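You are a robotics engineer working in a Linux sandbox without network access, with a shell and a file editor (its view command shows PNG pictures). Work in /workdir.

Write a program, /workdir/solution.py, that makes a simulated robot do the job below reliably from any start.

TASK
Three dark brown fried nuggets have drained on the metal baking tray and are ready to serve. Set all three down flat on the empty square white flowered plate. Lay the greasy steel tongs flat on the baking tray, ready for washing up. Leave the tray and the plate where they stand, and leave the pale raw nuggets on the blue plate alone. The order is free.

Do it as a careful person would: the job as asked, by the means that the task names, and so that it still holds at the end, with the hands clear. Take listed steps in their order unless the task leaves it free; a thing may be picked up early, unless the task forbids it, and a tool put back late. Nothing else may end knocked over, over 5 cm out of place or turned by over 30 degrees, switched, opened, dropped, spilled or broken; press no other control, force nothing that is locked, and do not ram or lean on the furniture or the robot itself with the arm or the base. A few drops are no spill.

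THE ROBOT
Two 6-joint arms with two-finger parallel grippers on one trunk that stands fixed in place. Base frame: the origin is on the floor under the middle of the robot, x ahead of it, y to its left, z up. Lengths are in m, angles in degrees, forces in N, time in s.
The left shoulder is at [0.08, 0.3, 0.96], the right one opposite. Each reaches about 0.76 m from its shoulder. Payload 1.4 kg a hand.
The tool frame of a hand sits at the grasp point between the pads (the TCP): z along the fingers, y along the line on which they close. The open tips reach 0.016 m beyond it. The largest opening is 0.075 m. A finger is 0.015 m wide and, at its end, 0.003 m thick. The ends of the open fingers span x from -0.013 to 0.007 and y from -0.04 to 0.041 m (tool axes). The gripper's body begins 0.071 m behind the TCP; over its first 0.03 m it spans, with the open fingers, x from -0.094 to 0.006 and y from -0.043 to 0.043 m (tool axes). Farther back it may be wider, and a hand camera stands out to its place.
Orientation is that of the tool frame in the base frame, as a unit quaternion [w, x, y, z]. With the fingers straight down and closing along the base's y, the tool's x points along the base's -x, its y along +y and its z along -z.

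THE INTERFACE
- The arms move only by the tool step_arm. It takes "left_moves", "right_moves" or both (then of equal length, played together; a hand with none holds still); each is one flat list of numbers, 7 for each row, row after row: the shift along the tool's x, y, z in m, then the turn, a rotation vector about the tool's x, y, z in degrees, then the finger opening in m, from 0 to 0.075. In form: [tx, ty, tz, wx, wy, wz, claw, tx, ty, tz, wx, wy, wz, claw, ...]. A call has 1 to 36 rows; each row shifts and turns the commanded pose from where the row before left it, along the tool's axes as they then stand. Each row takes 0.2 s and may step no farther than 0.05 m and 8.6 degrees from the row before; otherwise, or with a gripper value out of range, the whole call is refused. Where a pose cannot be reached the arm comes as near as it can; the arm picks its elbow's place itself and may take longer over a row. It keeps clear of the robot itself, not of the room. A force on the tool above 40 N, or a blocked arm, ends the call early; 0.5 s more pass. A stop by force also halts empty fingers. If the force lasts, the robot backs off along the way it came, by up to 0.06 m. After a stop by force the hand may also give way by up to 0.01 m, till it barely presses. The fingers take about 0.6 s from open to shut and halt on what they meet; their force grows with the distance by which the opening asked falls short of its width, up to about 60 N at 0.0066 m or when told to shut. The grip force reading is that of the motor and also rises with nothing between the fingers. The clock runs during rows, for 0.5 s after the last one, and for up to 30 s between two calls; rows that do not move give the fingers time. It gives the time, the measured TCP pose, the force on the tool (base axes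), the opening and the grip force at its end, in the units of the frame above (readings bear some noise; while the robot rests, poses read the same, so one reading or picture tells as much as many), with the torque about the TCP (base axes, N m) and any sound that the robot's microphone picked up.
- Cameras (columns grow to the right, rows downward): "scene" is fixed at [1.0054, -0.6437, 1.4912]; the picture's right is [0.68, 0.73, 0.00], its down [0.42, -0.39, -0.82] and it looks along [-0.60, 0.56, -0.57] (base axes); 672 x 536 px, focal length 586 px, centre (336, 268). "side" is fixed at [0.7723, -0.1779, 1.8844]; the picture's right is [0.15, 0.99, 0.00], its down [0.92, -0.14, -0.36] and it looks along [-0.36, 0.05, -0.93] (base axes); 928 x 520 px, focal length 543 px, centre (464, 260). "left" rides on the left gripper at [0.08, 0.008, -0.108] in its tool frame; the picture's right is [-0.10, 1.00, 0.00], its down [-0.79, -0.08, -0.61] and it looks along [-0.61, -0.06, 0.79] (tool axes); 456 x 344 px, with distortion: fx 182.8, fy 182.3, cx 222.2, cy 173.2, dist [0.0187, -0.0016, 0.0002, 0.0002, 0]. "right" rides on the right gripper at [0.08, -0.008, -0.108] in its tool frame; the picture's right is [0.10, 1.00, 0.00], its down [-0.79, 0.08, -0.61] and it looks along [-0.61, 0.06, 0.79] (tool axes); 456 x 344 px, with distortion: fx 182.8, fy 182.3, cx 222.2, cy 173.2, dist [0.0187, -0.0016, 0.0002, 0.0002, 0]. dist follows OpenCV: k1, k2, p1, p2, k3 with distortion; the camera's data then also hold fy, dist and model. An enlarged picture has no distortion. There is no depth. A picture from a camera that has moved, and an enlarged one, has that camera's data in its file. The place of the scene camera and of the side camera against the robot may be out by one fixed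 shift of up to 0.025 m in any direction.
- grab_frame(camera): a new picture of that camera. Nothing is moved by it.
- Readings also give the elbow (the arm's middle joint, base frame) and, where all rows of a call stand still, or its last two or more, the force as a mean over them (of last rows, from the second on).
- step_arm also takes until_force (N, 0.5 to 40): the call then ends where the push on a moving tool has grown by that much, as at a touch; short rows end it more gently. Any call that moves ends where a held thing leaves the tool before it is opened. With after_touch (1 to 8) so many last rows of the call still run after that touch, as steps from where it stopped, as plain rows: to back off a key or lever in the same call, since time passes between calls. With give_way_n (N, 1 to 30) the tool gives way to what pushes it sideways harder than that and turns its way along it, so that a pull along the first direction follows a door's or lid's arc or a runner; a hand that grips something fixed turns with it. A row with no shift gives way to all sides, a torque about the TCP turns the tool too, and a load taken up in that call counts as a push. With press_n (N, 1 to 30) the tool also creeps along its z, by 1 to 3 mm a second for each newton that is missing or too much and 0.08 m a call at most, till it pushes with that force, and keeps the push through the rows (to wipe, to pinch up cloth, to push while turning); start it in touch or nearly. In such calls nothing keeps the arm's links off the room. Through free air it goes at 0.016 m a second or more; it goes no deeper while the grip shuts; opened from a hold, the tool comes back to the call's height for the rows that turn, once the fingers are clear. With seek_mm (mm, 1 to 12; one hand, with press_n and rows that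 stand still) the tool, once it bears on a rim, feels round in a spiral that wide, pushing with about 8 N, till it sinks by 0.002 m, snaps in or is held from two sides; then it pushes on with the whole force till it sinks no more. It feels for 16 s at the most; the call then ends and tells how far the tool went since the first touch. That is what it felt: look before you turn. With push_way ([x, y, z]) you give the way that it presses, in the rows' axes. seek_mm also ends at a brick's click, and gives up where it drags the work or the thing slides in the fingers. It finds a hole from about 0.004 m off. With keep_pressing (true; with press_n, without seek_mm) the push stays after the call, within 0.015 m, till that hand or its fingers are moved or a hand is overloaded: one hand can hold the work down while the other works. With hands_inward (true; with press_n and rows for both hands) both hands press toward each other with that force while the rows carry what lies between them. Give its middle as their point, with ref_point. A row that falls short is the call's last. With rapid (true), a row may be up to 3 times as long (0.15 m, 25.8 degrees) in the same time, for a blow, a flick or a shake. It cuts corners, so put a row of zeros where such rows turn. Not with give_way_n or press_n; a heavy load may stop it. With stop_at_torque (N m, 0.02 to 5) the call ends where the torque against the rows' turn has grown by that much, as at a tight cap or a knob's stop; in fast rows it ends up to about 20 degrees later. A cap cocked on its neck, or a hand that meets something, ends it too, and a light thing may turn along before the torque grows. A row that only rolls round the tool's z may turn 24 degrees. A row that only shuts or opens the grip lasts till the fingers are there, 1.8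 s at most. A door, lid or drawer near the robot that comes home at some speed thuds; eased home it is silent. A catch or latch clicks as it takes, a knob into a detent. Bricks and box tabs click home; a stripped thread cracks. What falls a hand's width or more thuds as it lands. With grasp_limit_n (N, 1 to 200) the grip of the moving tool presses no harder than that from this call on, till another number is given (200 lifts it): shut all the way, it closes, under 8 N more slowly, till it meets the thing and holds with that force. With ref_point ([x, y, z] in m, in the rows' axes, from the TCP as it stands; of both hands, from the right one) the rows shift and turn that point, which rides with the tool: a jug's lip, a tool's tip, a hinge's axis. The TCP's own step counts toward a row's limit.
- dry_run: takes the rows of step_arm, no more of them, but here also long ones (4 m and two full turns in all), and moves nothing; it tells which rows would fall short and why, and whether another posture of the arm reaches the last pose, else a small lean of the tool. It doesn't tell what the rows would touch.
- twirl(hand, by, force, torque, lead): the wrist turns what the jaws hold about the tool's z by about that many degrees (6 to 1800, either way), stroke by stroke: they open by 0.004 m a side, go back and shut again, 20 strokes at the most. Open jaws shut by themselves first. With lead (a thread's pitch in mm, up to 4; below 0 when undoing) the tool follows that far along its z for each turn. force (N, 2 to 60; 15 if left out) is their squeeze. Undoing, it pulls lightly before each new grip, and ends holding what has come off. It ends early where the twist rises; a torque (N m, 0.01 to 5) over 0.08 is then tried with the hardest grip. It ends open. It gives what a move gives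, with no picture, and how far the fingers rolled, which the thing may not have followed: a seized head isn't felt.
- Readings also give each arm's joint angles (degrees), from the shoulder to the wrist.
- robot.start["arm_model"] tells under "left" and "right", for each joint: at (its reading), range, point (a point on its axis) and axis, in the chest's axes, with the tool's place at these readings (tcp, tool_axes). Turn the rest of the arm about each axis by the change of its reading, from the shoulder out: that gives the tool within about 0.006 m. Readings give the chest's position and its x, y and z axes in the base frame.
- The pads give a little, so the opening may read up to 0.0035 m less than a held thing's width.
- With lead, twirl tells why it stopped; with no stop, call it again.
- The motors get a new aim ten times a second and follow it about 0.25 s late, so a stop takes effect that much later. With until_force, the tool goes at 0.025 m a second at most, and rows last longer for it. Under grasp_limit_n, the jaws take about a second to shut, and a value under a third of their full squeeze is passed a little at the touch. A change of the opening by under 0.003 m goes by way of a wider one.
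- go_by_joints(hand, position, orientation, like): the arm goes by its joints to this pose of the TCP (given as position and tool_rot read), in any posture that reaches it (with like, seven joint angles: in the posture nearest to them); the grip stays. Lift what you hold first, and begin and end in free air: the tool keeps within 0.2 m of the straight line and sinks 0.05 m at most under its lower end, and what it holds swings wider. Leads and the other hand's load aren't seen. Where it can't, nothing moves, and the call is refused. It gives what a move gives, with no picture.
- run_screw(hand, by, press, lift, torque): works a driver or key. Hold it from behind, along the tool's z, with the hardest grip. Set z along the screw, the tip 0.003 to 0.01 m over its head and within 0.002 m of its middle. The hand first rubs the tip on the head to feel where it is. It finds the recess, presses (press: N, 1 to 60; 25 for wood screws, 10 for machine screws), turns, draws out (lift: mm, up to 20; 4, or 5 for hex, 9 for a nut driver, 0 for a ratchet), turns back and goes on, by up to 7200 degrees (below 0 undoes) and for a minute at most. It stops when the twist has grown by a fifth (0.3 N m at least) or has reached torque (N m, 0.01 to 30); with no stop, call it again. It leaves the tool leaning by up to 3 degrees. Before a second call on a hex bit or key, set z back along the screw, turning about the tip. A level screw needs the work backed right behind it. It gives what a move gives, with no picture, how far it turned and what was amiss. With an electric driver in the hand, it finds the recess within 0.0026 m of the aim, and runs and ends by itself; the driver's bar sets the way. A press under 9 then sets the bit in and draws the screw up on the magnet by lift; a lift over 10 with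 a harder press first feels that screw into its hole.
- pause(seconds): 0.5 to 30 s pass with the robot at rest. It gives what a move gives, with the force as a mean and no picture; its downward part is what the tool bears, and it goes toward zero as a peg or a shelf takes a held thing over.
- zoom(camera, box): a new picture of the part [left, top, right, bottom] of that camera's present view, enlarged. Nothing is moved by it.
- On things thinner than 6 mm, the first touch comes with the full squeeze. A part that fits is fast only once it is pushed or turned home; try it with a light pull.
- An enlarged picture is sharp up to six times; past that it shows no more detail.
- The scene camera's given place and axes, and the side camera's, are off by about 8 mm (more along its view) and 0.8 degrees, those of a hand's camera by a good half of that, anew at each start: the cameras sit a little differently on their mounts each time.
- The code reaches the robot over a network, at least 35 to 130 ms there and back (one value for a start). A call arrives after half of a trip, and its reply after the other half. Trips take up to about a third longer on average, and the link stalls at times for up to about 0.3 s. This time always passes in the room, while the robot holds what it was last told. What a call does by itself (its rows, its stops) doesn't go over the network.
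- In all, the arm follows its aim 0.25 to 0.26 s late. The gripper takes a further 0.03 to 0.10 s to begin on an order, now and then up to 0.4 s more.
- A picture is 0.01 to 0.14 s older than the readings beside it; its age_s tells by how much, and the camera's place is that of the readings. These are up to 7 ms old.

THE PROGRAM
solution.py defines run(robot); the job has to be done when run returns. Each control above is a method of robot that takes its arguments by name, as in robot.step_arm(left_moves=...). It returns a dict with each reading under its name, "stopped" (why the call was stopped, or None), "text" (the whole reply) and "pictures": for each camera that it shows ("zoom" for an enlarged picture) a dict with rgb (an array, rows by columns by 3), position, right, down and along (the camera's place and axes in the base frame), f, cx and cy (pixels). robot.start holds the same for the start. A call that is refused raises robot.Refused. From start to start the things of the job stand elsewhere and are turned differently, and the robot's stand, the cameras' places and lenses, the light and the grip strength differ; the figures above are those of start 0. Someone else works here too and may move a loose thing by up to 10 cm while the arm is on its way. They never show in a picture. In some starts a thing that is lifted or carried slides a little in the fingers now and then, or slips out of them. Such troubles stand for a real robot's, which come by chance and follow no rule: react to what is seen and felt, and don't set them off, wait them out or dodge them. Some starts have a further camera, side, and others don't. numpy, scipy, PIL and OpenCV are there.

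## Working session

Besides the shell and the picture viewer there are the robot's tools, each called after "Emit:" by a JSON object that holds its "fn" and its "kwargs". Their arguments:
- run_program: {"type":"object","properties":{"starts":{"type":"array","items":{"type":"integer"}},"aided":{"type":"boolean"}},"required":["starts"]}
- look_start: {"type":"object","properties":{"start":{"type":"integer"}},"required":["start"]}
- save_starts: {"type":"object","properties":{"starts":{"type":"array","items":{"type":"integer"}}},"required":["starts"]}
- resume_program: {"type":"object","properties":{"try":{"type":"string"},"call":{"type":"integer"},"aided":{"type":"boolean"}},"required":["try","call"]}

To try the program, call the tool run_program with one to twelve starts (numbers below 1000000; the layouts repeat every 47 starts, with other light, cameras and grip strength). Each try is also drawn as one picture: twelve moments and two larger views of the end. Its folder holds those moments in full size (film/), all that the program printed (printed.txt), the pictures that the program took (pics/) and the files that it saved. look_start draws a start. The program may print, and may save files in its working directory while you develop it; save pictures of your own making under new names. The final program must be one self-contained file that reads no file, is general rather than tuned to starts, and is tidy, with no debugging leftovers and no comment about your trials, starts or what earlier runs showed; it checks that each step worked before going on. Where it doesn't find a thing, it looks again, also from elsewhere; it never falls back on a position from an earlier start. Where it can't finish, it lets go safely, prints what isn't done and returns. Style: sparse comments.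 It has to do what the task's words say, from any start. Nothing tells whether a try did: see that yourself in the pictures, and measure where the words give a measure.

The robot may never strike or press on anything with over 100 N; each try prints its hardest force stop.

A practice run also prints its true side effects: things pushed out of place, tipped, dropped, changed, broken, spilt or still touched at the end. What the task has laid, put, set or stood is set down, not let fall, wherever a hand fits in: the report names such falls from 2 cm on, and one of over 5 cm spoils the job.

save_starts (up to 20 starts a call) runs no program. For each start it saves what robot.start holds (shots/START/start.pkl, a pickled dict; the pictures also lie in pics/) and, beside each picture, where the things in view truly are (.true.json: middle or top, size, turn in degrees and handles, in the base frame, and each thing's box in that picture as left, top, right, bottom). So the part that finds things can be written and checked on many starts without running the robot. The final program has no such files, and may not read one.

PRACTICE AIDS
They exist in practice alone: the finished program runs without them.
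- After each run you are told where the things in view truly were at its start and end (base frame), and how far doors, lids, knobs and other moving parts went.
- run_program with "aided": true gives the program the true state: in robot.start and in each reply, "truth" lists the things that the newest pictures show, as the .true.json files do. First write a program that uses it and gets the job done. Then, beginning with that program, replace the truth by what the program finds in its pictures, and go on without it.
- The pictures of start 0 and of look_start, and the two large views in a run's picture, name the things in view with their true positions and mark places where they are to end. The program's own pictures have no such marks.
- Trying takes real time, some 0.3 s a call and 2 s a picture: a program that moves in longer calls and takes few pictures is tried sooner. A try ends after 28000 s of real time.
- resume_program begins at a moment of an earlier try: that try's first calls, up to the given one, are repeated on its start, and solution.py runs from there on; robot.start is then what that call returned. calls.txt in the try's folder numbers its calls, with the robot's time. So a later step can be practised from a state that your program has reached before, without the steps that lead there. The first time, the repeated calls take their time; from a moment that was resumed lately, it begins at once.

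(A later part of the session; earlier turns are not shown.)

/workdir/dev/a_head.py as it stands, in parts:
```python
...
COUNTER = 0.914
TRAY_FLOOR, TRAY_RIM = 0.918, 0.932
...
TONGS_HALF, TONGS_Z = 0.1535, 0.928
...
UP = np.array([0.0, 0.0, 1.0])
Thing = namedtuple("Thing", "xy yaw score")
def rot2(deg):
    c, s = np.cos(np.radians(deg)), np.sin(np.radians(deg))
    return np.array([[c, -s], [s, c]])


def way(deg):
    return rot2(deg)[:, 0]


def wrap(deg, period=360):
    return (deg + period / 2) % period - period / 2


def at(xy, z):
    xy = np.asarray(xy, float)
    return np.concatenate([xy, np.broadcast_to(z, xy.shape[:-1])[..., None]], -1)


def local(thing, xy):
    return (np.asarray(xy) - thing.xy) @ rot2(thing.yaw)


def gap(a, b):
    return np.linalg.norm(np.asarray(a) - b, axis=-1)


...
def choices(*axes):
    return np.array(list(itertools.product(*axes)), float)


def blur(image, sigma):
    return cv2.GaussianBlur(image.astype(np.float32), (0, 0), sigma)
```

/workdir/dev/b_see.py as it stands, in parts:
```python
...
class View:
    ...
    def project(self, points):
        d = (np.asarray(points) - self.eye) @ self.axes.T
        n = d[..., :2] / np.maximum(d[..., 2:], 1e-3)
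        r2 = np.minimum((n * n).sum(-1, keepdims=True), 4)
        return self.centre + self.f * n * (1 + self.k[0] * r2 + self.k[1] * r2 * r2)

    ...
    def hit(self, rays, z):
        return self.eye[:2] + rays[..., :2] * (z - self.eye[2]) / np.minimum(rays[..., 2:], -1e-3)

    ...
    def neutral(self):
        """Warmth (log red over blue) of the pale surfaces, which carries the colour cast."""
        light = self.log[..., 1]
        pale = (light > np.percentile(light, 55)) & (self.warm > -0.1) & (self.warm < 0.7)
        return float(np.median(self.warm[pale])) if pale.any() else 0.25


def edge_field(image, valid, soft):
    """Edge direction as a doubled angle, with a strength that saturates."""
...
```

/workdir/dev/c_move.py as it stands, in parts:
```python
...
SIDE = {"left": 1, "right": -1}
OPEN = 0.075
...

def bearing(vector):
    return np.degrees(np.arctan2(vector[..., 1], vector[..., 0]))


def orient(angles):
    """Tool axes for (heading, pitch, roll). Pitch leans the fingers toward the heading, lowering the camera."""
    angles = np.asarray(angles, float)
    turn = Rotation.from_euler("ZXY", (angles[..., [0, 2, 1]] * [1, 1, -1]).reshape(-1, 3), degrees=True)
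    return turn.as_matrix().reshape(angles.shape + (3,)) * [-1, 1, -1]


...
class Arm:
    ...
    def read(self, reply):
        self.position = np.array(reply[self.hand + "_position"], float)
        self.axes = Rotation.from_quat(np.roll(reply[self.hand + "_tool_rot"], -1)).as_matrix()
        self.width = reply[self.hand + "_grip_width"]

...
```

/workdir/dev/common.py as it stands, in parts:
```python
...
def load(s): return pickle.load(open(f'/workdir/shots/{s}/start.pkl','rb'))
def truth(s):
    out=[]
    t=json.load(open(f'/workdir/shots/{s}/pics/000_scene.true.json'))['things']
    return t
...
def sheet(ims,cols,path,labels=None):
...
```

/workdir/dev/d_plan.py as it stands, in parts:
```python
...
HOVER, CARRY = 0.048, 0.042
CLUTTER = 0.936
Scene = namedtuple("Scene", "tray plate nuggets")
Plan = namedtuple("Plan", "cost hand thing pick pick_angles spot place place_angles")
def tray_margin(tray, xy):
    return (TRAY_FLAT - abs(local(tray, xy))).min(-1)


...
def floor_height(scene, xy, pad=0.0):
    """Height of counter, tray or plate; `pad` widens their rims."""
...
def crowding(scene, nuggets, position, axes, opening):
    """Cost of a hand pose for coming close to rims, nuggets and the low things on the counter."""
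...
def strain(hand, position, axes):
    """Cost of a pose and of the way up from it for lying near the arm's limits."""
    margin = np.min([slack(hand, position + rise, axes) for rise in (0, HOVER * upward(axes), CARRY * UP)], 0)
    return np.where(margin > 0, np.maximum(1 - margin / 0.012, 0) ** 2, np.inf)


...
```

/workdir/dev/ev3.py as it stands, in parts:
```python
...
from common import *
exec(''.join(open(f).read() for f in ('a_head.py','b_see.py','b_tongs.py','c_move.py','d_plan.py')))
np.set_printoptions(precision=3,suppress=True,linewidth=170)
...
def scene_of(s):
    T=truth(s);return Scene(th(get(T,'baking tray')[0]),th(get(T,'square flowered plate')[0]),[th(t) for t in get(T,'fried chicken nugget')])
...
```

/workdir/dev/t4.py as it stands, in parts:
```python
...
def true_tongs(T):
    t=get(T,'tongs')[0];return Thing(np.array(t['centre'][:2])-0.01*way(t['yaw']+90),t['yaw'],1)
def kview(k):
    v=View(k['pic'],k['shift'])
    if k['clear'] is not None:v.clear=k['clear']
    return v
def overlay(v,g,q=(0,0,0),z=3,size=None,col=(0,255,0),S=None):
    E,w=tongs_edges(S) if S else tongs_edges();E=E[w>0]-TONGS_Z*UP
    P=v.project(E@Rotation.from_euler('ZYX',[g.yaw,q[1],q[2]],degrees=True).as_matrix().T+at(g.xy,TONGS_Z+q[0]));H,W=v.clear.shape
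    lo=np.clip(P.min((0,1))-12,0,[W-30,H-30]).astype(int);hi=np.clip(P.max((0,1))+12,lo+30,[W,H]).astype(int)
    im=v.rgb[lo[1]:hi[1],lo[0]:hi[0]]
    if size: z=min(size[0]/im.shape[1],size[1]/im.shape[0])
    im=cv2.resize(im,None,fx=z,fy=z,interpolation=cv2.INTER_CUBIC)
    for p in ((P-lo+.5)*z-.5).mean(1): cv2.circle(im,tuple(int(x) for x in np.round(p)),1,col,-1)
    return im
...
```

View /workdir/view/a.png

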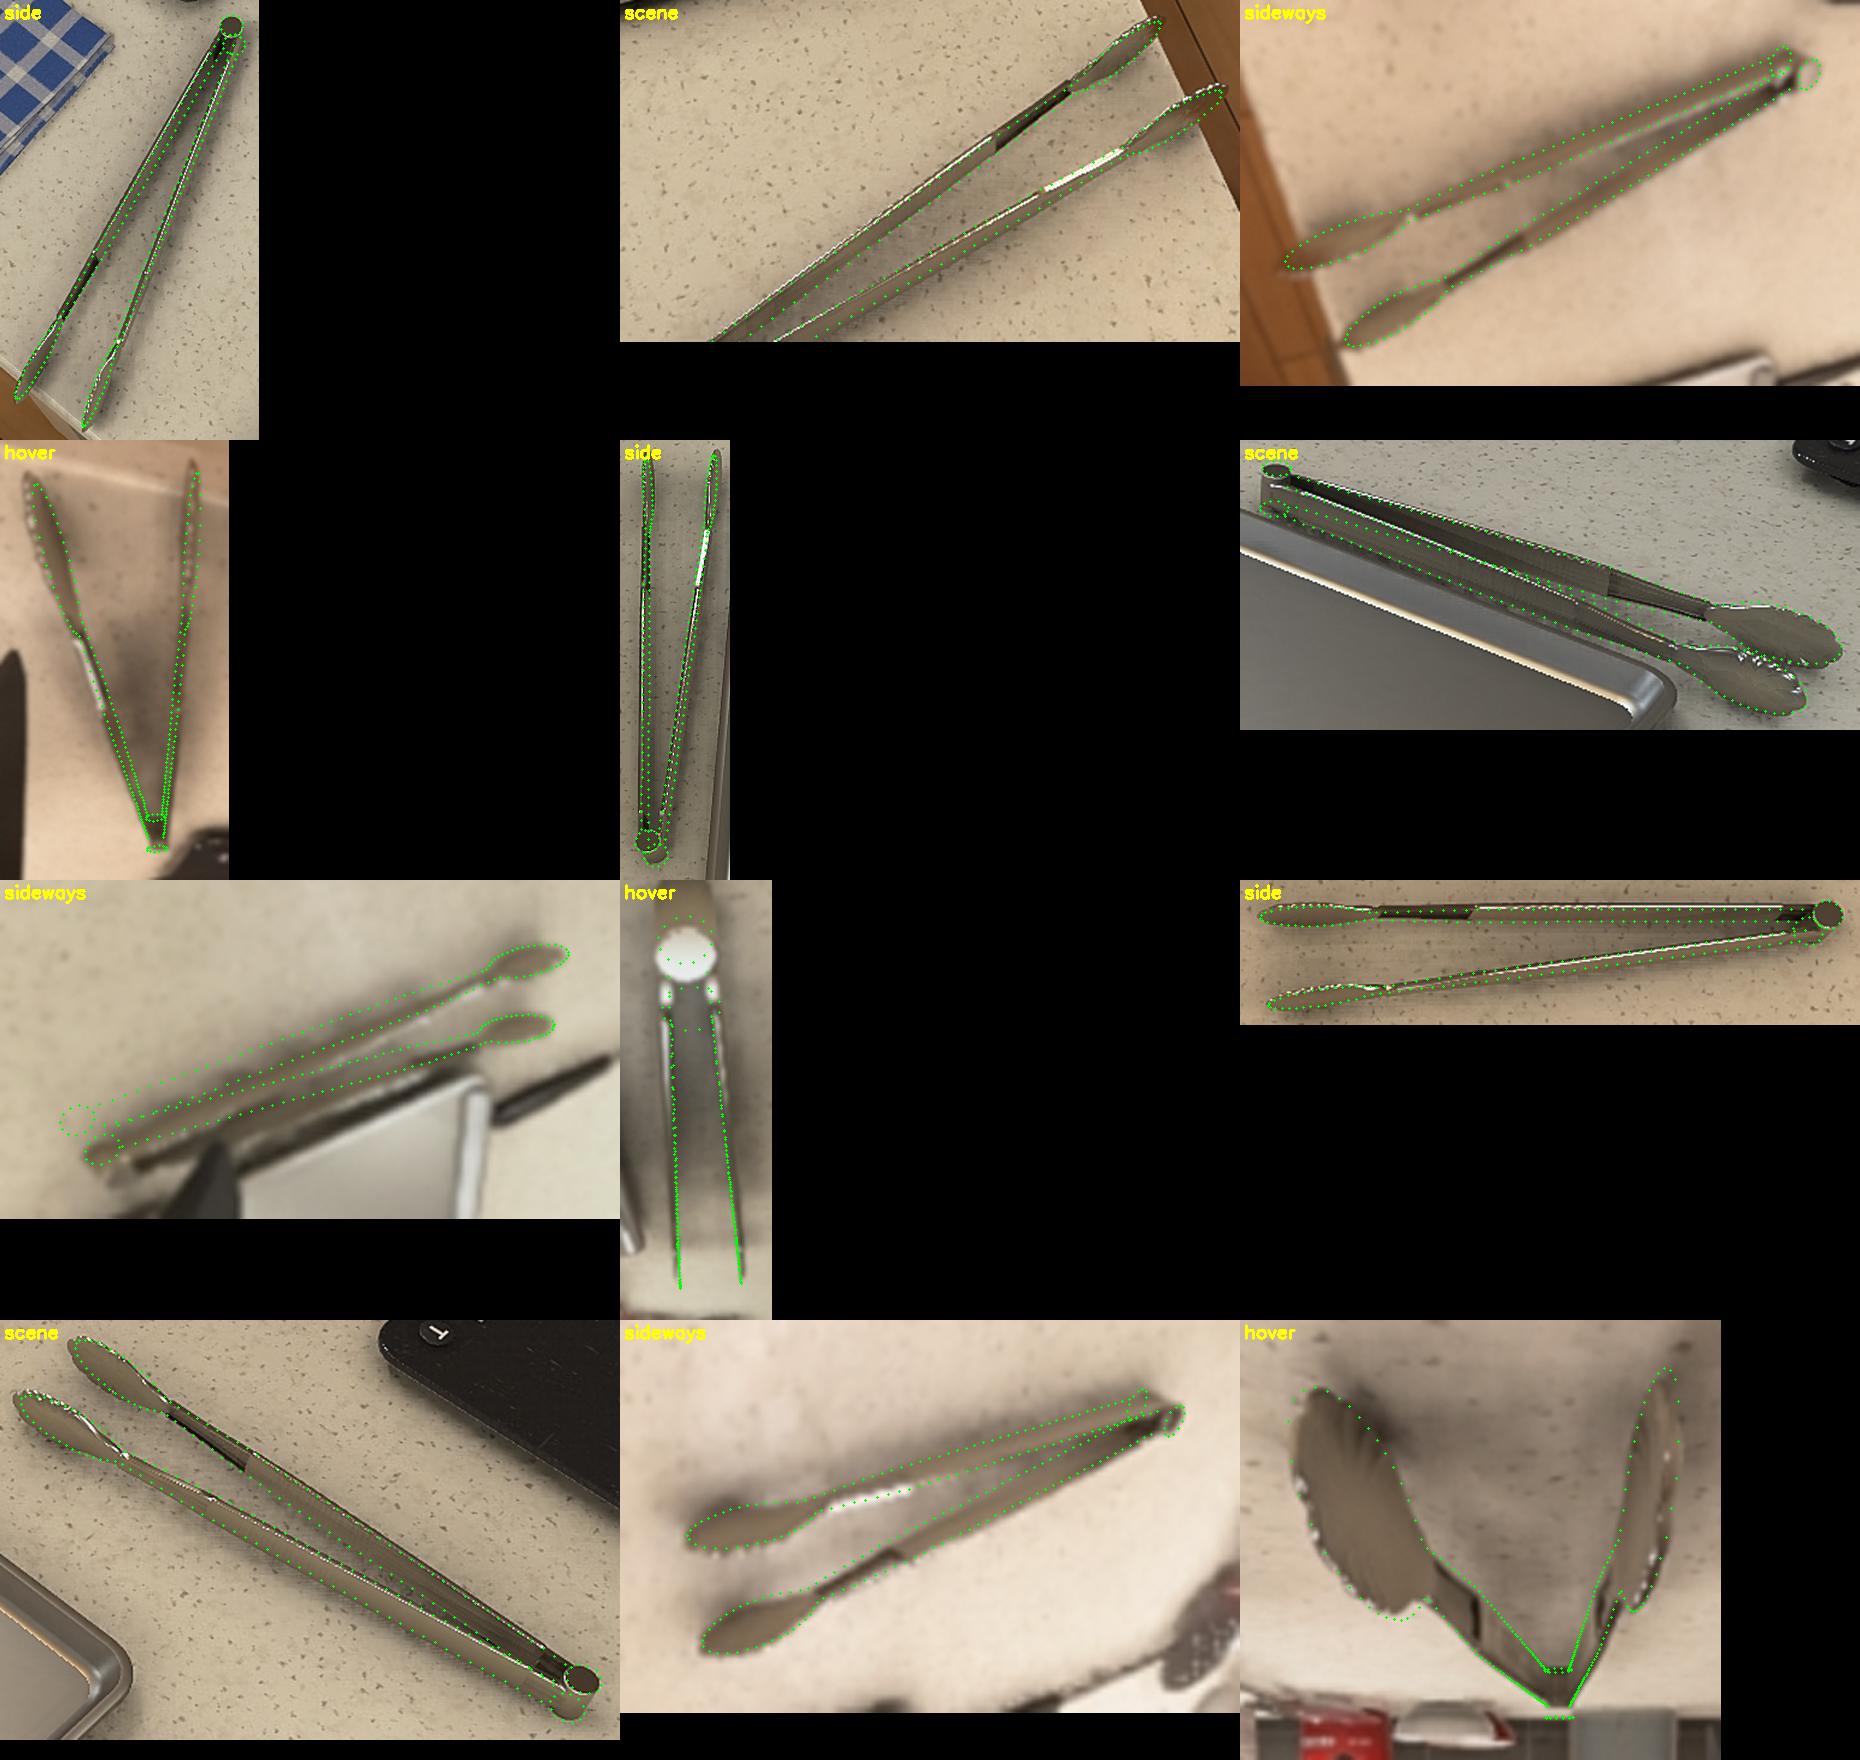

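```bash
cd /workdir/dev; cat > b_tongs.py <<'EOF'


TONGS_SHAPE = dict(y0=0.015, dy=0.064, h=0.0095, hn=0.0055, hp=0.0155, xs=0.045, xn=0.093, xp=0.124, z=0.9275, dz=0.01, r=0.008, top=0.941, cup=0.0, hx=-0.1455, tip=0.1545, wh=2.0, wb=0.6, wp=1.5, wn=1.0)


def tongs_half_width(x):
    return 0.015 + 0.064 * x


def tongs_edges(tongs, eye, S=TONGS_SHAPE):
    """Short pieces of the tongs' edges, with weights; x runs from their middle toward the paddles."""
    x = np.r_[np.linspace(-0.138, 0.09, 39), S["tip"] - np.linspace(1, 0, 16) ** 1.5 * 0.06]
    paddle = S["hp"] * np.sqrt(np.maximum(1 - ((x - S["xp"]) / (S["tip"] - S["xp"])) ** 2, 0))
    height = np.maximum(np.interp(x, [S["xs"], S["xn"], 0.11], [S["h"], S["hn"], 0]), paddle)
    hinge = np.array([S["hx"], 0])
    facing = bearing(local(tongs, eye[:2]) - hinge)
    ring = hinge + S["r"] * np.array([way(facing + a) for a in range(-90, 271, 30)])
    lines = [(at(ring, S["top"]), S["wh"]), (at(ring[:7], COUNTER + 0.001), S["wh"])]
    lines += [(at([ring[k]] * 5, np.linspace(COUNTER + 0.001, S["top"], 5)), S["wh"]) for k in (0, 6)]
    for side in (-1, 1):
        y = side * (S["y0"] + S["dy"] * x + S["cup"] * (x > S["xn"]))
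        for up, weight in ((1, 1), (-1, S["wb"])):
            line = np.c_[x, y, S["z"] + S["dz"] * x + up * height]
            lines += [(line[:40], weight), (line[39:], weight * S["wp"])]
        beyond = np.linspace(0.162, 0.19, 5)
        lines += [(at(np.c_[x, side * tongs_half_width(x)], 0.928), -S["wn"]) for x in (beyond, -beyond)]
    return (np.vstack([np.stack([line[:-1], line[1:]], 1) for line, _ in lines]),
            np.concatenate([[weight] * (len(line) - 1) for line, weight in lines]))


def posed(points, thing):
    return at(points[..., :2] @ rot2(thing.yaw).T + thing.xy, points[..., 2])


def fill_pieces(shape, pieces):
    canvas = np.zeros(shape, np.uint8)
    for piece in np.clip(pieces * 16, -3e5, 3e5).astype(np.int32):
        cv2.fillConvexPoly(canvas, cv2.convexHull(piece), 1, shift=4)
    return canvas


def search_tongs(view, tray, box, count=4):
    """Likely poses of the tongs, by matching their edges in a view from above."""
    res = 0.002
    colour, valid, grid = view.top(TONGS_Z, box, res)
    ground = cv2.medianBlur(np.clip(colour * 45, 0, 255).astype(np.uint8), 33) / 45
    warmth = ground[..., 0] - ground[..., 2] - view.neutral()
    plain = (warmth > -0.4) & (warmth < 0.5) & (ground[..., 1] > np.percentile(view.log[..., 1], 80) - 1.3)
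    field = edge_field(colour, valid, 0.04) * plain * (abs(tray_margin(tray, grid) + 0.009) > 0.016)
    field, grid = (blur(field.real, 1) + 1j * blur(field.imag, 1))[::2, ::2], grid[::2, ::2]
    shape = [fft.next_fast_len(n + 50) for n in field.shape]
    spectrum, found = fft.fft2(field.astype(np.complex64), shape), []
    for yaw in np.arange(-180, 180, 1.5):
        model = Thing(grid.mean((0, 1)), yaw, 0)
        pieces, weights = tongs_edges(model, view.eye)
        flat = view.hit(posed(pieces, model) - view.eye, TONGS_Z) - model.xy
        step = (flat[:, 1] - flat[:, 0]) @ [1, 1j]
        wanted = -step ** 2 / (abs(step) + 1e-9) * weights
        template = np.zeros(shape, np.complex64)
        np.add.at(template, tuple(np.round(flat.mean(1) / res / 2).astype(int).T), wanted / abs(wanted)[weights > 0].sum())
        score = fft.ifft2(spectrum * fft.fft2(template).conj()).real[:field.shape[0], :field.shape[1]]
        found.append(Thing(grid.reshape(-1, 2)[score.argmax()], yaw, float(score.max())))
    best = []
    for pose in sorted(found, key=lambda pose: -pose.score):
        if all(gap(pose.xy, other.xy) > 0.03 or abs(wrap(pose.yaw - other.yaw)) > 5 for other in best):
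            best.append(pose)
    return best[:count]


def fit_tongs(view, guess, spread, S=TONGS_SHAPE, soft=0.04, rounds=3):
    """Move the model (along, across, turn, height, two tilts) until its edges lie on the picture's edges."""
    pieces, weights = tongs_edges(guess, view.eye, S)
    pieces = pieces - TONGS_Z * UP
    field = edge_field(view.log, view.clear, soft)
    fields = [blur(np.dstack([field.real, field.imag]), sigma) for sigma in (3, 2.5, 2, 1.5, 1.2, 1, 0.8, 0.8, 0.8)]
    spread = np.array(spread, float)

    def seen_at(p, points):
        turn = Rotation.from_euler("ZYX", p[:, [2, 4, 5]] + [guess.yaw, 0, 0], degrees=True).as_matrix()
        origin = at(guess.xy + p[:, :2] @ rot2(guess.yaw).T, TONGS_Z + p[:, 3])
        uv = view.project(origin[:, None] + points @ turn.transpose(0, 2, 1))
        return np.clip(uv, -1e4, 1e4).astype(np.float32)

    def descend(mean):
        cov = np.diag([0.5, 1, 1, 1, 1, 1])
        for field in fields:
            start, end = (seen_at(mean[None] * spread, pieces[:, k])[0] for k in (0, 1))
            step = (end - start) @ [1j, 1]
            wanted = -step ** 2 / (abs(step) + 1e-6) * weights
            length = abs(wanted) * (weights > 0)
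            tries = rng.multivariate_normal(mean, cov, 500)
            uv = seen_at(tries * spread, pieces.mean(1))
            found = cv2.remap(field, uv, None, cv2.INTER_LINEAR)
            support = (found[..., 0] @ wanted.real + found[..., 1] @ wanted.imag) / max(length.sum(), 150)
            merit = support - 0.004 * (tries ** 2).sum(1)
            elite = np.argsort(-merit)[:25]
            mean, cov = tries[elite].mean(0), 1.5 * np.cov(tries[elite].T) + 0.01 * cov
        shown = cv2.remap(view.clear.astype(np.float32), uv[elite[:1]], None, cv2.INTER_LINEAR)[0] @ length / length.sum()
        return merit.max(), support[elite[0]] / max(shown, 0.7), mean * spread

    rng = np.random.default_rng(0)
    _, score, p = max((descend(np.eye(6)[0] * along) for along in np.linspace(-1.3, 1.3, rounds)), key=lambda fit: fit[0])
    fit_tongs.rest = p[3:]  #dev
    return Thing(guess.xy + rot2(guess.yaw) @ p[:2], wrap(guess.yaw + p[2]), float(score))
EOF
python3 - <<'EOF'
s=open('c_move.py').read()
b='''def bearing(vector):
    return np.degrees(np.arctan2(vector[..., 1], vector[..., 0]))


'''
s=s.replace(b,'');open('c_move.py','w').write(s)
s=open('a_head.py').read();s=s.replace('def wrap(',b+'def wrap(');open('a_head.py','w').write(s)
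s=open('d_plan.py').read()
s=s.replace('CLUTTER = 0.936','CLUTTER = 0.922')
s+='''

def tongs_margin(tray, xy, yaw):
    """How far the hinge and both paddles lie inside the tray's flat floor."""
    corners = np.array([[-TONGS_HALF, -0.008], [-TONGS_HALF, 0.008], [TONGS_HALF, -0.027], [TONGS_HALF, 0.027]]) @ [1, 1j]
    points = (xy @ [1, 1j])[..., None] + np.exp(1j * np.radians(yaw))[..., None] * corners
    return tray_margin(tray, np.stack([points.real, points.imag], -1)).min(-1)


def tongs_opening(x):
    return min(2 * tongs_half_width(x) + 0.032, OPEN)


def tongs_tcp(floor, xy, angles):
    """The TCP over xy at which the lower fingertip is just off the floor."""
    axes = orient(angles)
    drop = -0.016 * axes[..., 2, 2] + 0.007 * abs(axes[..., 2, 0]) + 0.02 * abs(axes[..., 2, 1])
    return at(xy, floor + 0.001 + drop)


def plan_tongs(scene, tongs):
    """Grip the tongs across their arms, as near to their middle as the reach allows at both places."""
    lay = choices(np.arange(-0.02, 0.021, 0.005), np.arange(-0.08, 0.081, 0.01), np.arange(-36, 37, 4), (0, 180))
    middles, yaws = scene.tray.xy + lay[:, :2] @ rot2(scene.tray.yaw).T, scene.tray.yaw + lay[:, 2] + lay[:, 3]
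    margin = tongs_margin(scene.tray, middles, yaws)
    lay_cost = (np.maximum(0.034 - margin, 0) / 0.009) ** 2
    best = None
    for hand, flip, x in choices_of(SIDE, (0, 180), np.arange(-0.135, 0.136, 0.0225)):
        options = choices((-8, -4, 0, 4, 8), np.arange(4, 53, 3), (-8, -4, 0, 4, 8))
        angles = options + [wrap(tongs.yaw + flip), 0, 0]
        spot = tongs.xy + x * way(tongs.yaw)
        tcp, axes = tongs_tcp(floor_height(scene, spot), spot, angles), orient(angles)
        cost = (x / 0.075) ** 2 + (x / 0.125) ** 8 + (options[:, 0] / 4) ** 2 + (options[:, 2] / 5) ** 2
        cost = cost + ((options[:, 1] - 10) / 30) ** 2 + strain(hand, tcp, axes)
        cost = cost + crowding(scene, scene.nuggets, tcp, axes, tongs_opening(x))
        order = np.argsort(cost)[:(cost < 40).sum()]
        order = order[np.unique(angles[order, 1:], axis=0, return_index=True)[1]]
        usable = np.flatnonzero((margin > 0.008) & (abs(wrap(yaws + flip)) < 90))
        if not len(order) or abs(angles[0, 0]) > 150:
            continue
        grasp, laid = choices(order, usable).astype(int).T
        final = np.c_[wrap(yaws[laid] + flip), angles[grasp, 1:]]
        spots = middles[laid] + x * np.c_[np.cos(np.radians(yaws[laid])), np.sin(np.radians(yaws[laid]))]
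        place, axes = tongs_tcp(TRAY_FLOOR, spots, final), orient(final)
        total = cost[grasp] + lay_cost[laid] + strain(hand, place, axes)
        top = np.argsort(total)[:400]
        total = total[top] + crowding(scene, scene.nuggets, place[top], axes[top], tongs_opening(x))
        k = top[total.argmin()]
        if total.min() < (best.cost if best else 40):
            goal = Thing(middles[laid[k]], wrap(yaws[laid[k]]), 1)
            best = Plan(total.min(), hand, tongs, tcp[grasp[k]], angles[grasp[k]], goal, place[k], final[k])
    return best
'''.replace('choices_of','itertools.product')
open('d_plan.py','w').write(s)
EOF
sed -i 's/E,w=tongs_edges(S) if S else tongs_edges()/E,w=tongs_edges(g,v.eye,S or TONGS_SHAPE)/; s/g,q=fit_tongs(v,t,(.015,.015,3,.015 if k\[.clear.\] is None else .005,1.5,1.5));/g=fit_tongs(v,t,(.015,.015,3,.015 if k["clear"] is None else .005,1.5,1.5));q=fit_tongs.rest;/' t4.py
cat > ev4.py <<'EOF'
from t4 import *
from multiprocessing import Pool
def one(s):
    sc=scene_of(s)._replace(nuggets=[]);t=true_tongs(truth(s));t0=time.time();p=plan_tongs(sc,t)
    if not p: return f'{s} NONE {t}'
    return f"{s} {p.hand} {p.cost:.1f} x {local(t,p.pick[:2])[0]:.3f} skew {wrap(p.pick_angles[0]-t.yaw,180):.0f} {p.pick_angles} lay {p.spot.xy-sc.tray.xy} {p.place_angles[0]:.0f} margin {tongs_margin(sc.tray,p.spot.xy,p.spot.yaw):.3f} {time.time()-t0:.1f}s"
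with Pool(2) as P: print('\n'.join(P.map(one,range(47))))
EOF
python3 t4.py; python3 ev4.py
```

```text
2 side [0.009 0.006] -0.2 0.61 [-0.005 -1.38   0.651] 1.0846219062805176
2 scene [0.005 0.004] 0.2 0.66 [ 0.003 -0.325  0.266] 0.9823710918426514
2 sideways [-0.016  0.006] -1.6 0.67 [0.003 0.348 0.803] 1.1635332107543945
2 hover [-0.011  0.008] -2.0 0.62 [0.006 1.423 0.972] 0.9255962371826172
23 side [-0.005  0.002] 0.4 0.61 [-0.007  0.47  -0.417] 1.0063512325286865
23 scene [-0.006  0.009] 0.7 0.54 [ 0.007 -0.154  0.786] 0.9210400581359863
23 sideways [-0.011  0.015] -4.1 0.49 [-0.007  1.116  0.356] 1.0516126155853271
23 hover [0.007 0.002] -0.8 0.60 [-0.01  -0.485  0.756] 1.066758155822754
40 side [-0.015  0.007] 0.4 0.61 [-0.002 -0.325 -2.257] 1.0727007389068604
40 scene [-0.002  0.025] 0.4 0.62 [ 0.002 -0.704 -1.464] 0.8103017807006836
40 sideways [-0.008  0.004] -0.8 0.66 [ 0.001 -0.627  0.723] 1.0655505657196045
40 hover [-0.001  0.003] -0.7 0.55 [0.007 0.28  1.142] 1.124541997909546multiprocessing.pool.RemoteTraceback: 
"""
Traceback (most recent call last):
  File "/workdir/dev/ev4.py", line 4, in one
    sc=scene_of(s)._replace(nuggets=[]);t=true_tongs(truth(s));t0=time.time();p=plan_tongs(sc,t)
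                                                                                ~~~~~~~~~~^^^^^^
  File "<string>", line 786, in plan_tongs
  File "<string>", line 772, in tongs_tcp
  File "<string>", line 45, in at
ValueError: cannot broadcast a non-scalar to a scalar array
"""

The above exception was the direct cause of the following exception:

Traceback (most recent call last):
  File "/workdir/dev/ev4.py", line 7, in <module>
    with Pool(2) as P: print('\n'.join(P.map(one,range(47))))
                                       ~~~~~^^^^^^^^^^^^^^^
ValueError: cannot broadcast a non-scalar to a scalar array
```

```bash
cd /workdir/dev; sed -i 's/    return at(xy, floor + 0.001 + drop)/    return at(xy, floor + 0.001) + drop[..., None] * UP/' d_plan.py; python3 ev4.py
```

```text
0 left 3.3 x -0.068 skew 0 [23. 43. -4.] lay [-0.005 -0.   ] -24 margin 0.029 3.1s
1 left 1.7 x 0.045 skew 0 [-13.  40.   0.] lay [ 0.005 -0.   ] -24 margin 0.029 4.8s
2 left 2.4 x 0.067 skew 0 [17. 43.  0.] lay [ 0.005 -0.   ] -24 margin 0.029 10.9s
3 left 4.1 x 0.090 skew 0 [-9. 46.  0.] lay [ 0.005 -0.   ] -24 margin 0.029 7.9s
4 left 2.2 x -0.045 skew 0 [-24.  43.   0.] lay [-0.01  0.01] -28 margin 0.028 4.9s
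5 left 2.4 x 0.067 skew 0 [-3. 43.  0.] lay [ 0.005 -0.   ] -24 margin 0.029 7.1s
6 left 3.0 x 0.090 skew 0 [ 1. 43.  0.] lay [ 0.005 -0.   ] -24 margin 0.029 2.9s
7 left 7.8 x -0.113 skew -4 [ 3. 49.  0.] lay [-0.005 -0.   ] -24 margin 0.029 1.3s
8 left 2.2 x -0.045 skew 0 [ 7. 43.  0.] lay [-0.01  0.01] -28 margin 0.028 7.0s
9 left 1.8 x -0.045 skew 0 [-15.  40.   0.] lay [-0.005  0.01 ] -24 margin 0.029 4.5s
10 left 3.4 x -0.090 skew 0 [-8. 46.  0.] lay [-0.005 -0.   ] -24 margin 0.029 1.8s
11 left 1.3 x 0.045 skew 0 [ 0. 34.  0.] lay [ 0.005 -0.   ] -24 margin 0.029 5.5s
12 left 2.6 x -0.068 skew 0 [ 1. 43.  0.] lay [-0.005  0.01 ] -24 margin 0.029 2.9s
13 left 2.4 x 0.067 skew 0 [-17.  43.   0.] lay [ 0.005 -0.   ] -24 margin 0.029 3.9s
14 left 1.2 x -0.045 skew 0 [ 4. 31.  0.] lay [-0.005  0.01 ] -24 margin 0.029 6.2s
15 left 2.4 x 0.067 skew 0 [-21.  43.   0.] lay [ 0.005 -0.   ] -24 margin 0.029 5.2s
16 left 1.3 x -0.045 skew 0 [ 4. 34.  0.] lay [-0.005 -0.   ] -24 margin 0.029 5.8s
17 left 1.9 x 0.045 skew 0 [ 0. 43.  0.] lay [ 0.005 -0.   ] -24 margin 0.029 4.5s
18 left 2.4 x 0.067 skew 0 [-12.  43.   0.] lay [ 0.005 -0.   ] -24 margin 0.029 5.0s
19 left 2.1 x 0.067 skew 0 [24. 40.  0.] lay [ 0.005 -0.01 ] -24 margin 0.029 4.1s
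20 left 2.2 x -0.045 skew 0 [ 8. 43.  0.] lay [-0.01  0.01] -28 margin 0.028 4.9s
21 left 4.3 x 0.112 skew 0 [ 1. 43.  0.] lay [ 0.005 -0.   ] -24 margin 0.029 2.0s
22 left 1.7 x -0.045 skew 0 [-11.  40.   0.] lay [-0.005 -0.   ] -24 margin 0.029 4.6s
23 left 2.0 x -0.068 skew 0 [ 1. 37.  0.] lay [-0.005  0.01 ] -24 margin 0.029 3.6s
24 left 1.7 x -0.045 skew 0 [26. 40.  0.] lay [-0.005  0.01 ] -24 margin 0.029 4.2s
25 left 1.9 x -0.045 skew 0 [-9. 43.  0.] lay [-0.005  0.01 ] -24 margin 0.029 3.5s
26 left 1.7 x 0.045 skew 0 [16. 40.  0.] lay [ 0.005 -0.01 ] -24 margin 0.029 3.9s
27 left 1.8 x -0.045 skew 0 [17. 40.  0.] lay [-0.005 -0.   ] -24 margin 0.029 4.9s
28 left 1.5 x 0.045 skew 0 [ 7. 37.  0.] lay [ 0.005 -0.   ] -24 margin 0.029 8.3s
29 left 1.7 x -0.045 skew 0 [ 0. 40.  0.] lay [-0.005  0.01 ] -24 margin 0.029 4.4s
30 left 1.0 x -0.023 skew 0 [ 4. 34.  0.] lay [-0.005  0.01 ] -24 margin 0.029 8.8s
31 left 1.9 x 0.045 skew 0 [-2. 43.  0.] lay [ 0.005 -0.   ] -24 margin 0.029 5.3s
32 left 6.0 x 0.112 skew 0 [-12.  46.  -4.] lay [ 0. -0.] -24 margin 0.026 3.4s
33 left 1.9 x -0.045 skew 0 [-7. 43.  0.] lay [-0.005 -0.   ] -24 margin 0.029 4.1s
34 left 2.2 x -0.045 skew 0 [ 7. 43.  0.] lay [-0.01  0.01] -28 margin 0.028 7.5s
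35 left 4.6 x 0.112 skew 0 [-1. 46.  0.] lay [ 0.005 -0.   ] -24 margin 0.029 1.5s
36 left 1.4 x -0.023 skew 0 [-5. 40.  0.] lay [-0.005 -0.   ] -24 margin 0.029 5.1s
37 left 2.2 x -0.068 skew 0 [-16.  40.   0.] lay [-0.005  0.01 ] -28 margin 0.028 3.4s
38 left 24.8 x -0.135 skew -4 [20. 52. -8.] lay [-0.005  0.01 ] -24 margin 0.029 0.7s
39 left 1.7 x -0.045 skew 0 [18. 40.  0.] lay [-0.005  0.01 ] -24 margin 0.029 4.4s
40 left 19.8 x 0.135 skew -4 [ 1. 52. -4.] lay [ 0.005 -0.01 ] -24 margin 0.029 0.7s
41 left 2.2 x -0.068 skew 0 [40. 40.  0.] lay [-0.005  0.01 ] -28 margin 0.028 8.1s
42 left 17.2 x -0.135 skew 0 [-7. 52.  0.] lay [-0.005 -0.   ] -24 margin 0.029 0.9s
43 left 1.9 x 0.045 skew 0 [ 2. 43.  0.] lay [ 0.005 -0.   ] -24 margin 0.029 6.5s
44 left 1.7 x -0.045 skew 0 [-8. 40.  0.] lay [-0.005 -0.   ] -24 margin 0.029 4.3s
45 left 2.0 x 0.045 skew 0 [22. 43.  0.] lay [ 0.005 -0.   ] -24 margin 0.029 7.8s
46 left 1.3 x -0.045 skew 0 [14. 34.  0.] lay [-0.005  0.01 ] -24 margin 0.029 6.8s
```

```bash
cd /workdir/dev; cat > t5.py <<'EOF'
from t4 import *
ims=[]
for s in (0,1):
  for k in pickle.load(open(f'../runs/009_start{s}/kept.pkl','rb')):
    if k['tag']:continue
    v=kview(k);light=v.log[...,1];w=v.warm-v.neutral()
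    rough=blur(abs(blur(light,.6)-blur(light,1.6)),2)
    g=blur(light,.7);gy,gx=np.gradient(g);a,b,c=blur(gx*gx,2.2),blur(gy*gy,2.2),blur(gx*gy,2.2)
    mine=np.sqrt(np.maximum((a+b)/2-np.sqrt(((a-b)/2)**2+c*c),0))
    f=lambda x:np.dstack([np.clip(x*255,0,255).astype(np.uint8)]*3)
    crust=np.clip((w-.58)/.2+.5,0,1)
    ims+=[i[:210,60:400] for i in (v.rgb,f(crust),f(rough/.06),f(mine/.06),f(crust*np.clip(mine/.015-.7,0,1)))]
    print(v.neutral())
sheet(ims,5,'../view/a.png')
EOF
python3 t5.py
```

```text
0.20855991542339325
0.21599598228931427
0.18803614377975464
0.17177413403987885
0.3121345043182373
0.3092361092567444
0.283561646938324
0.22773677110671997
0.17391808331012726
```

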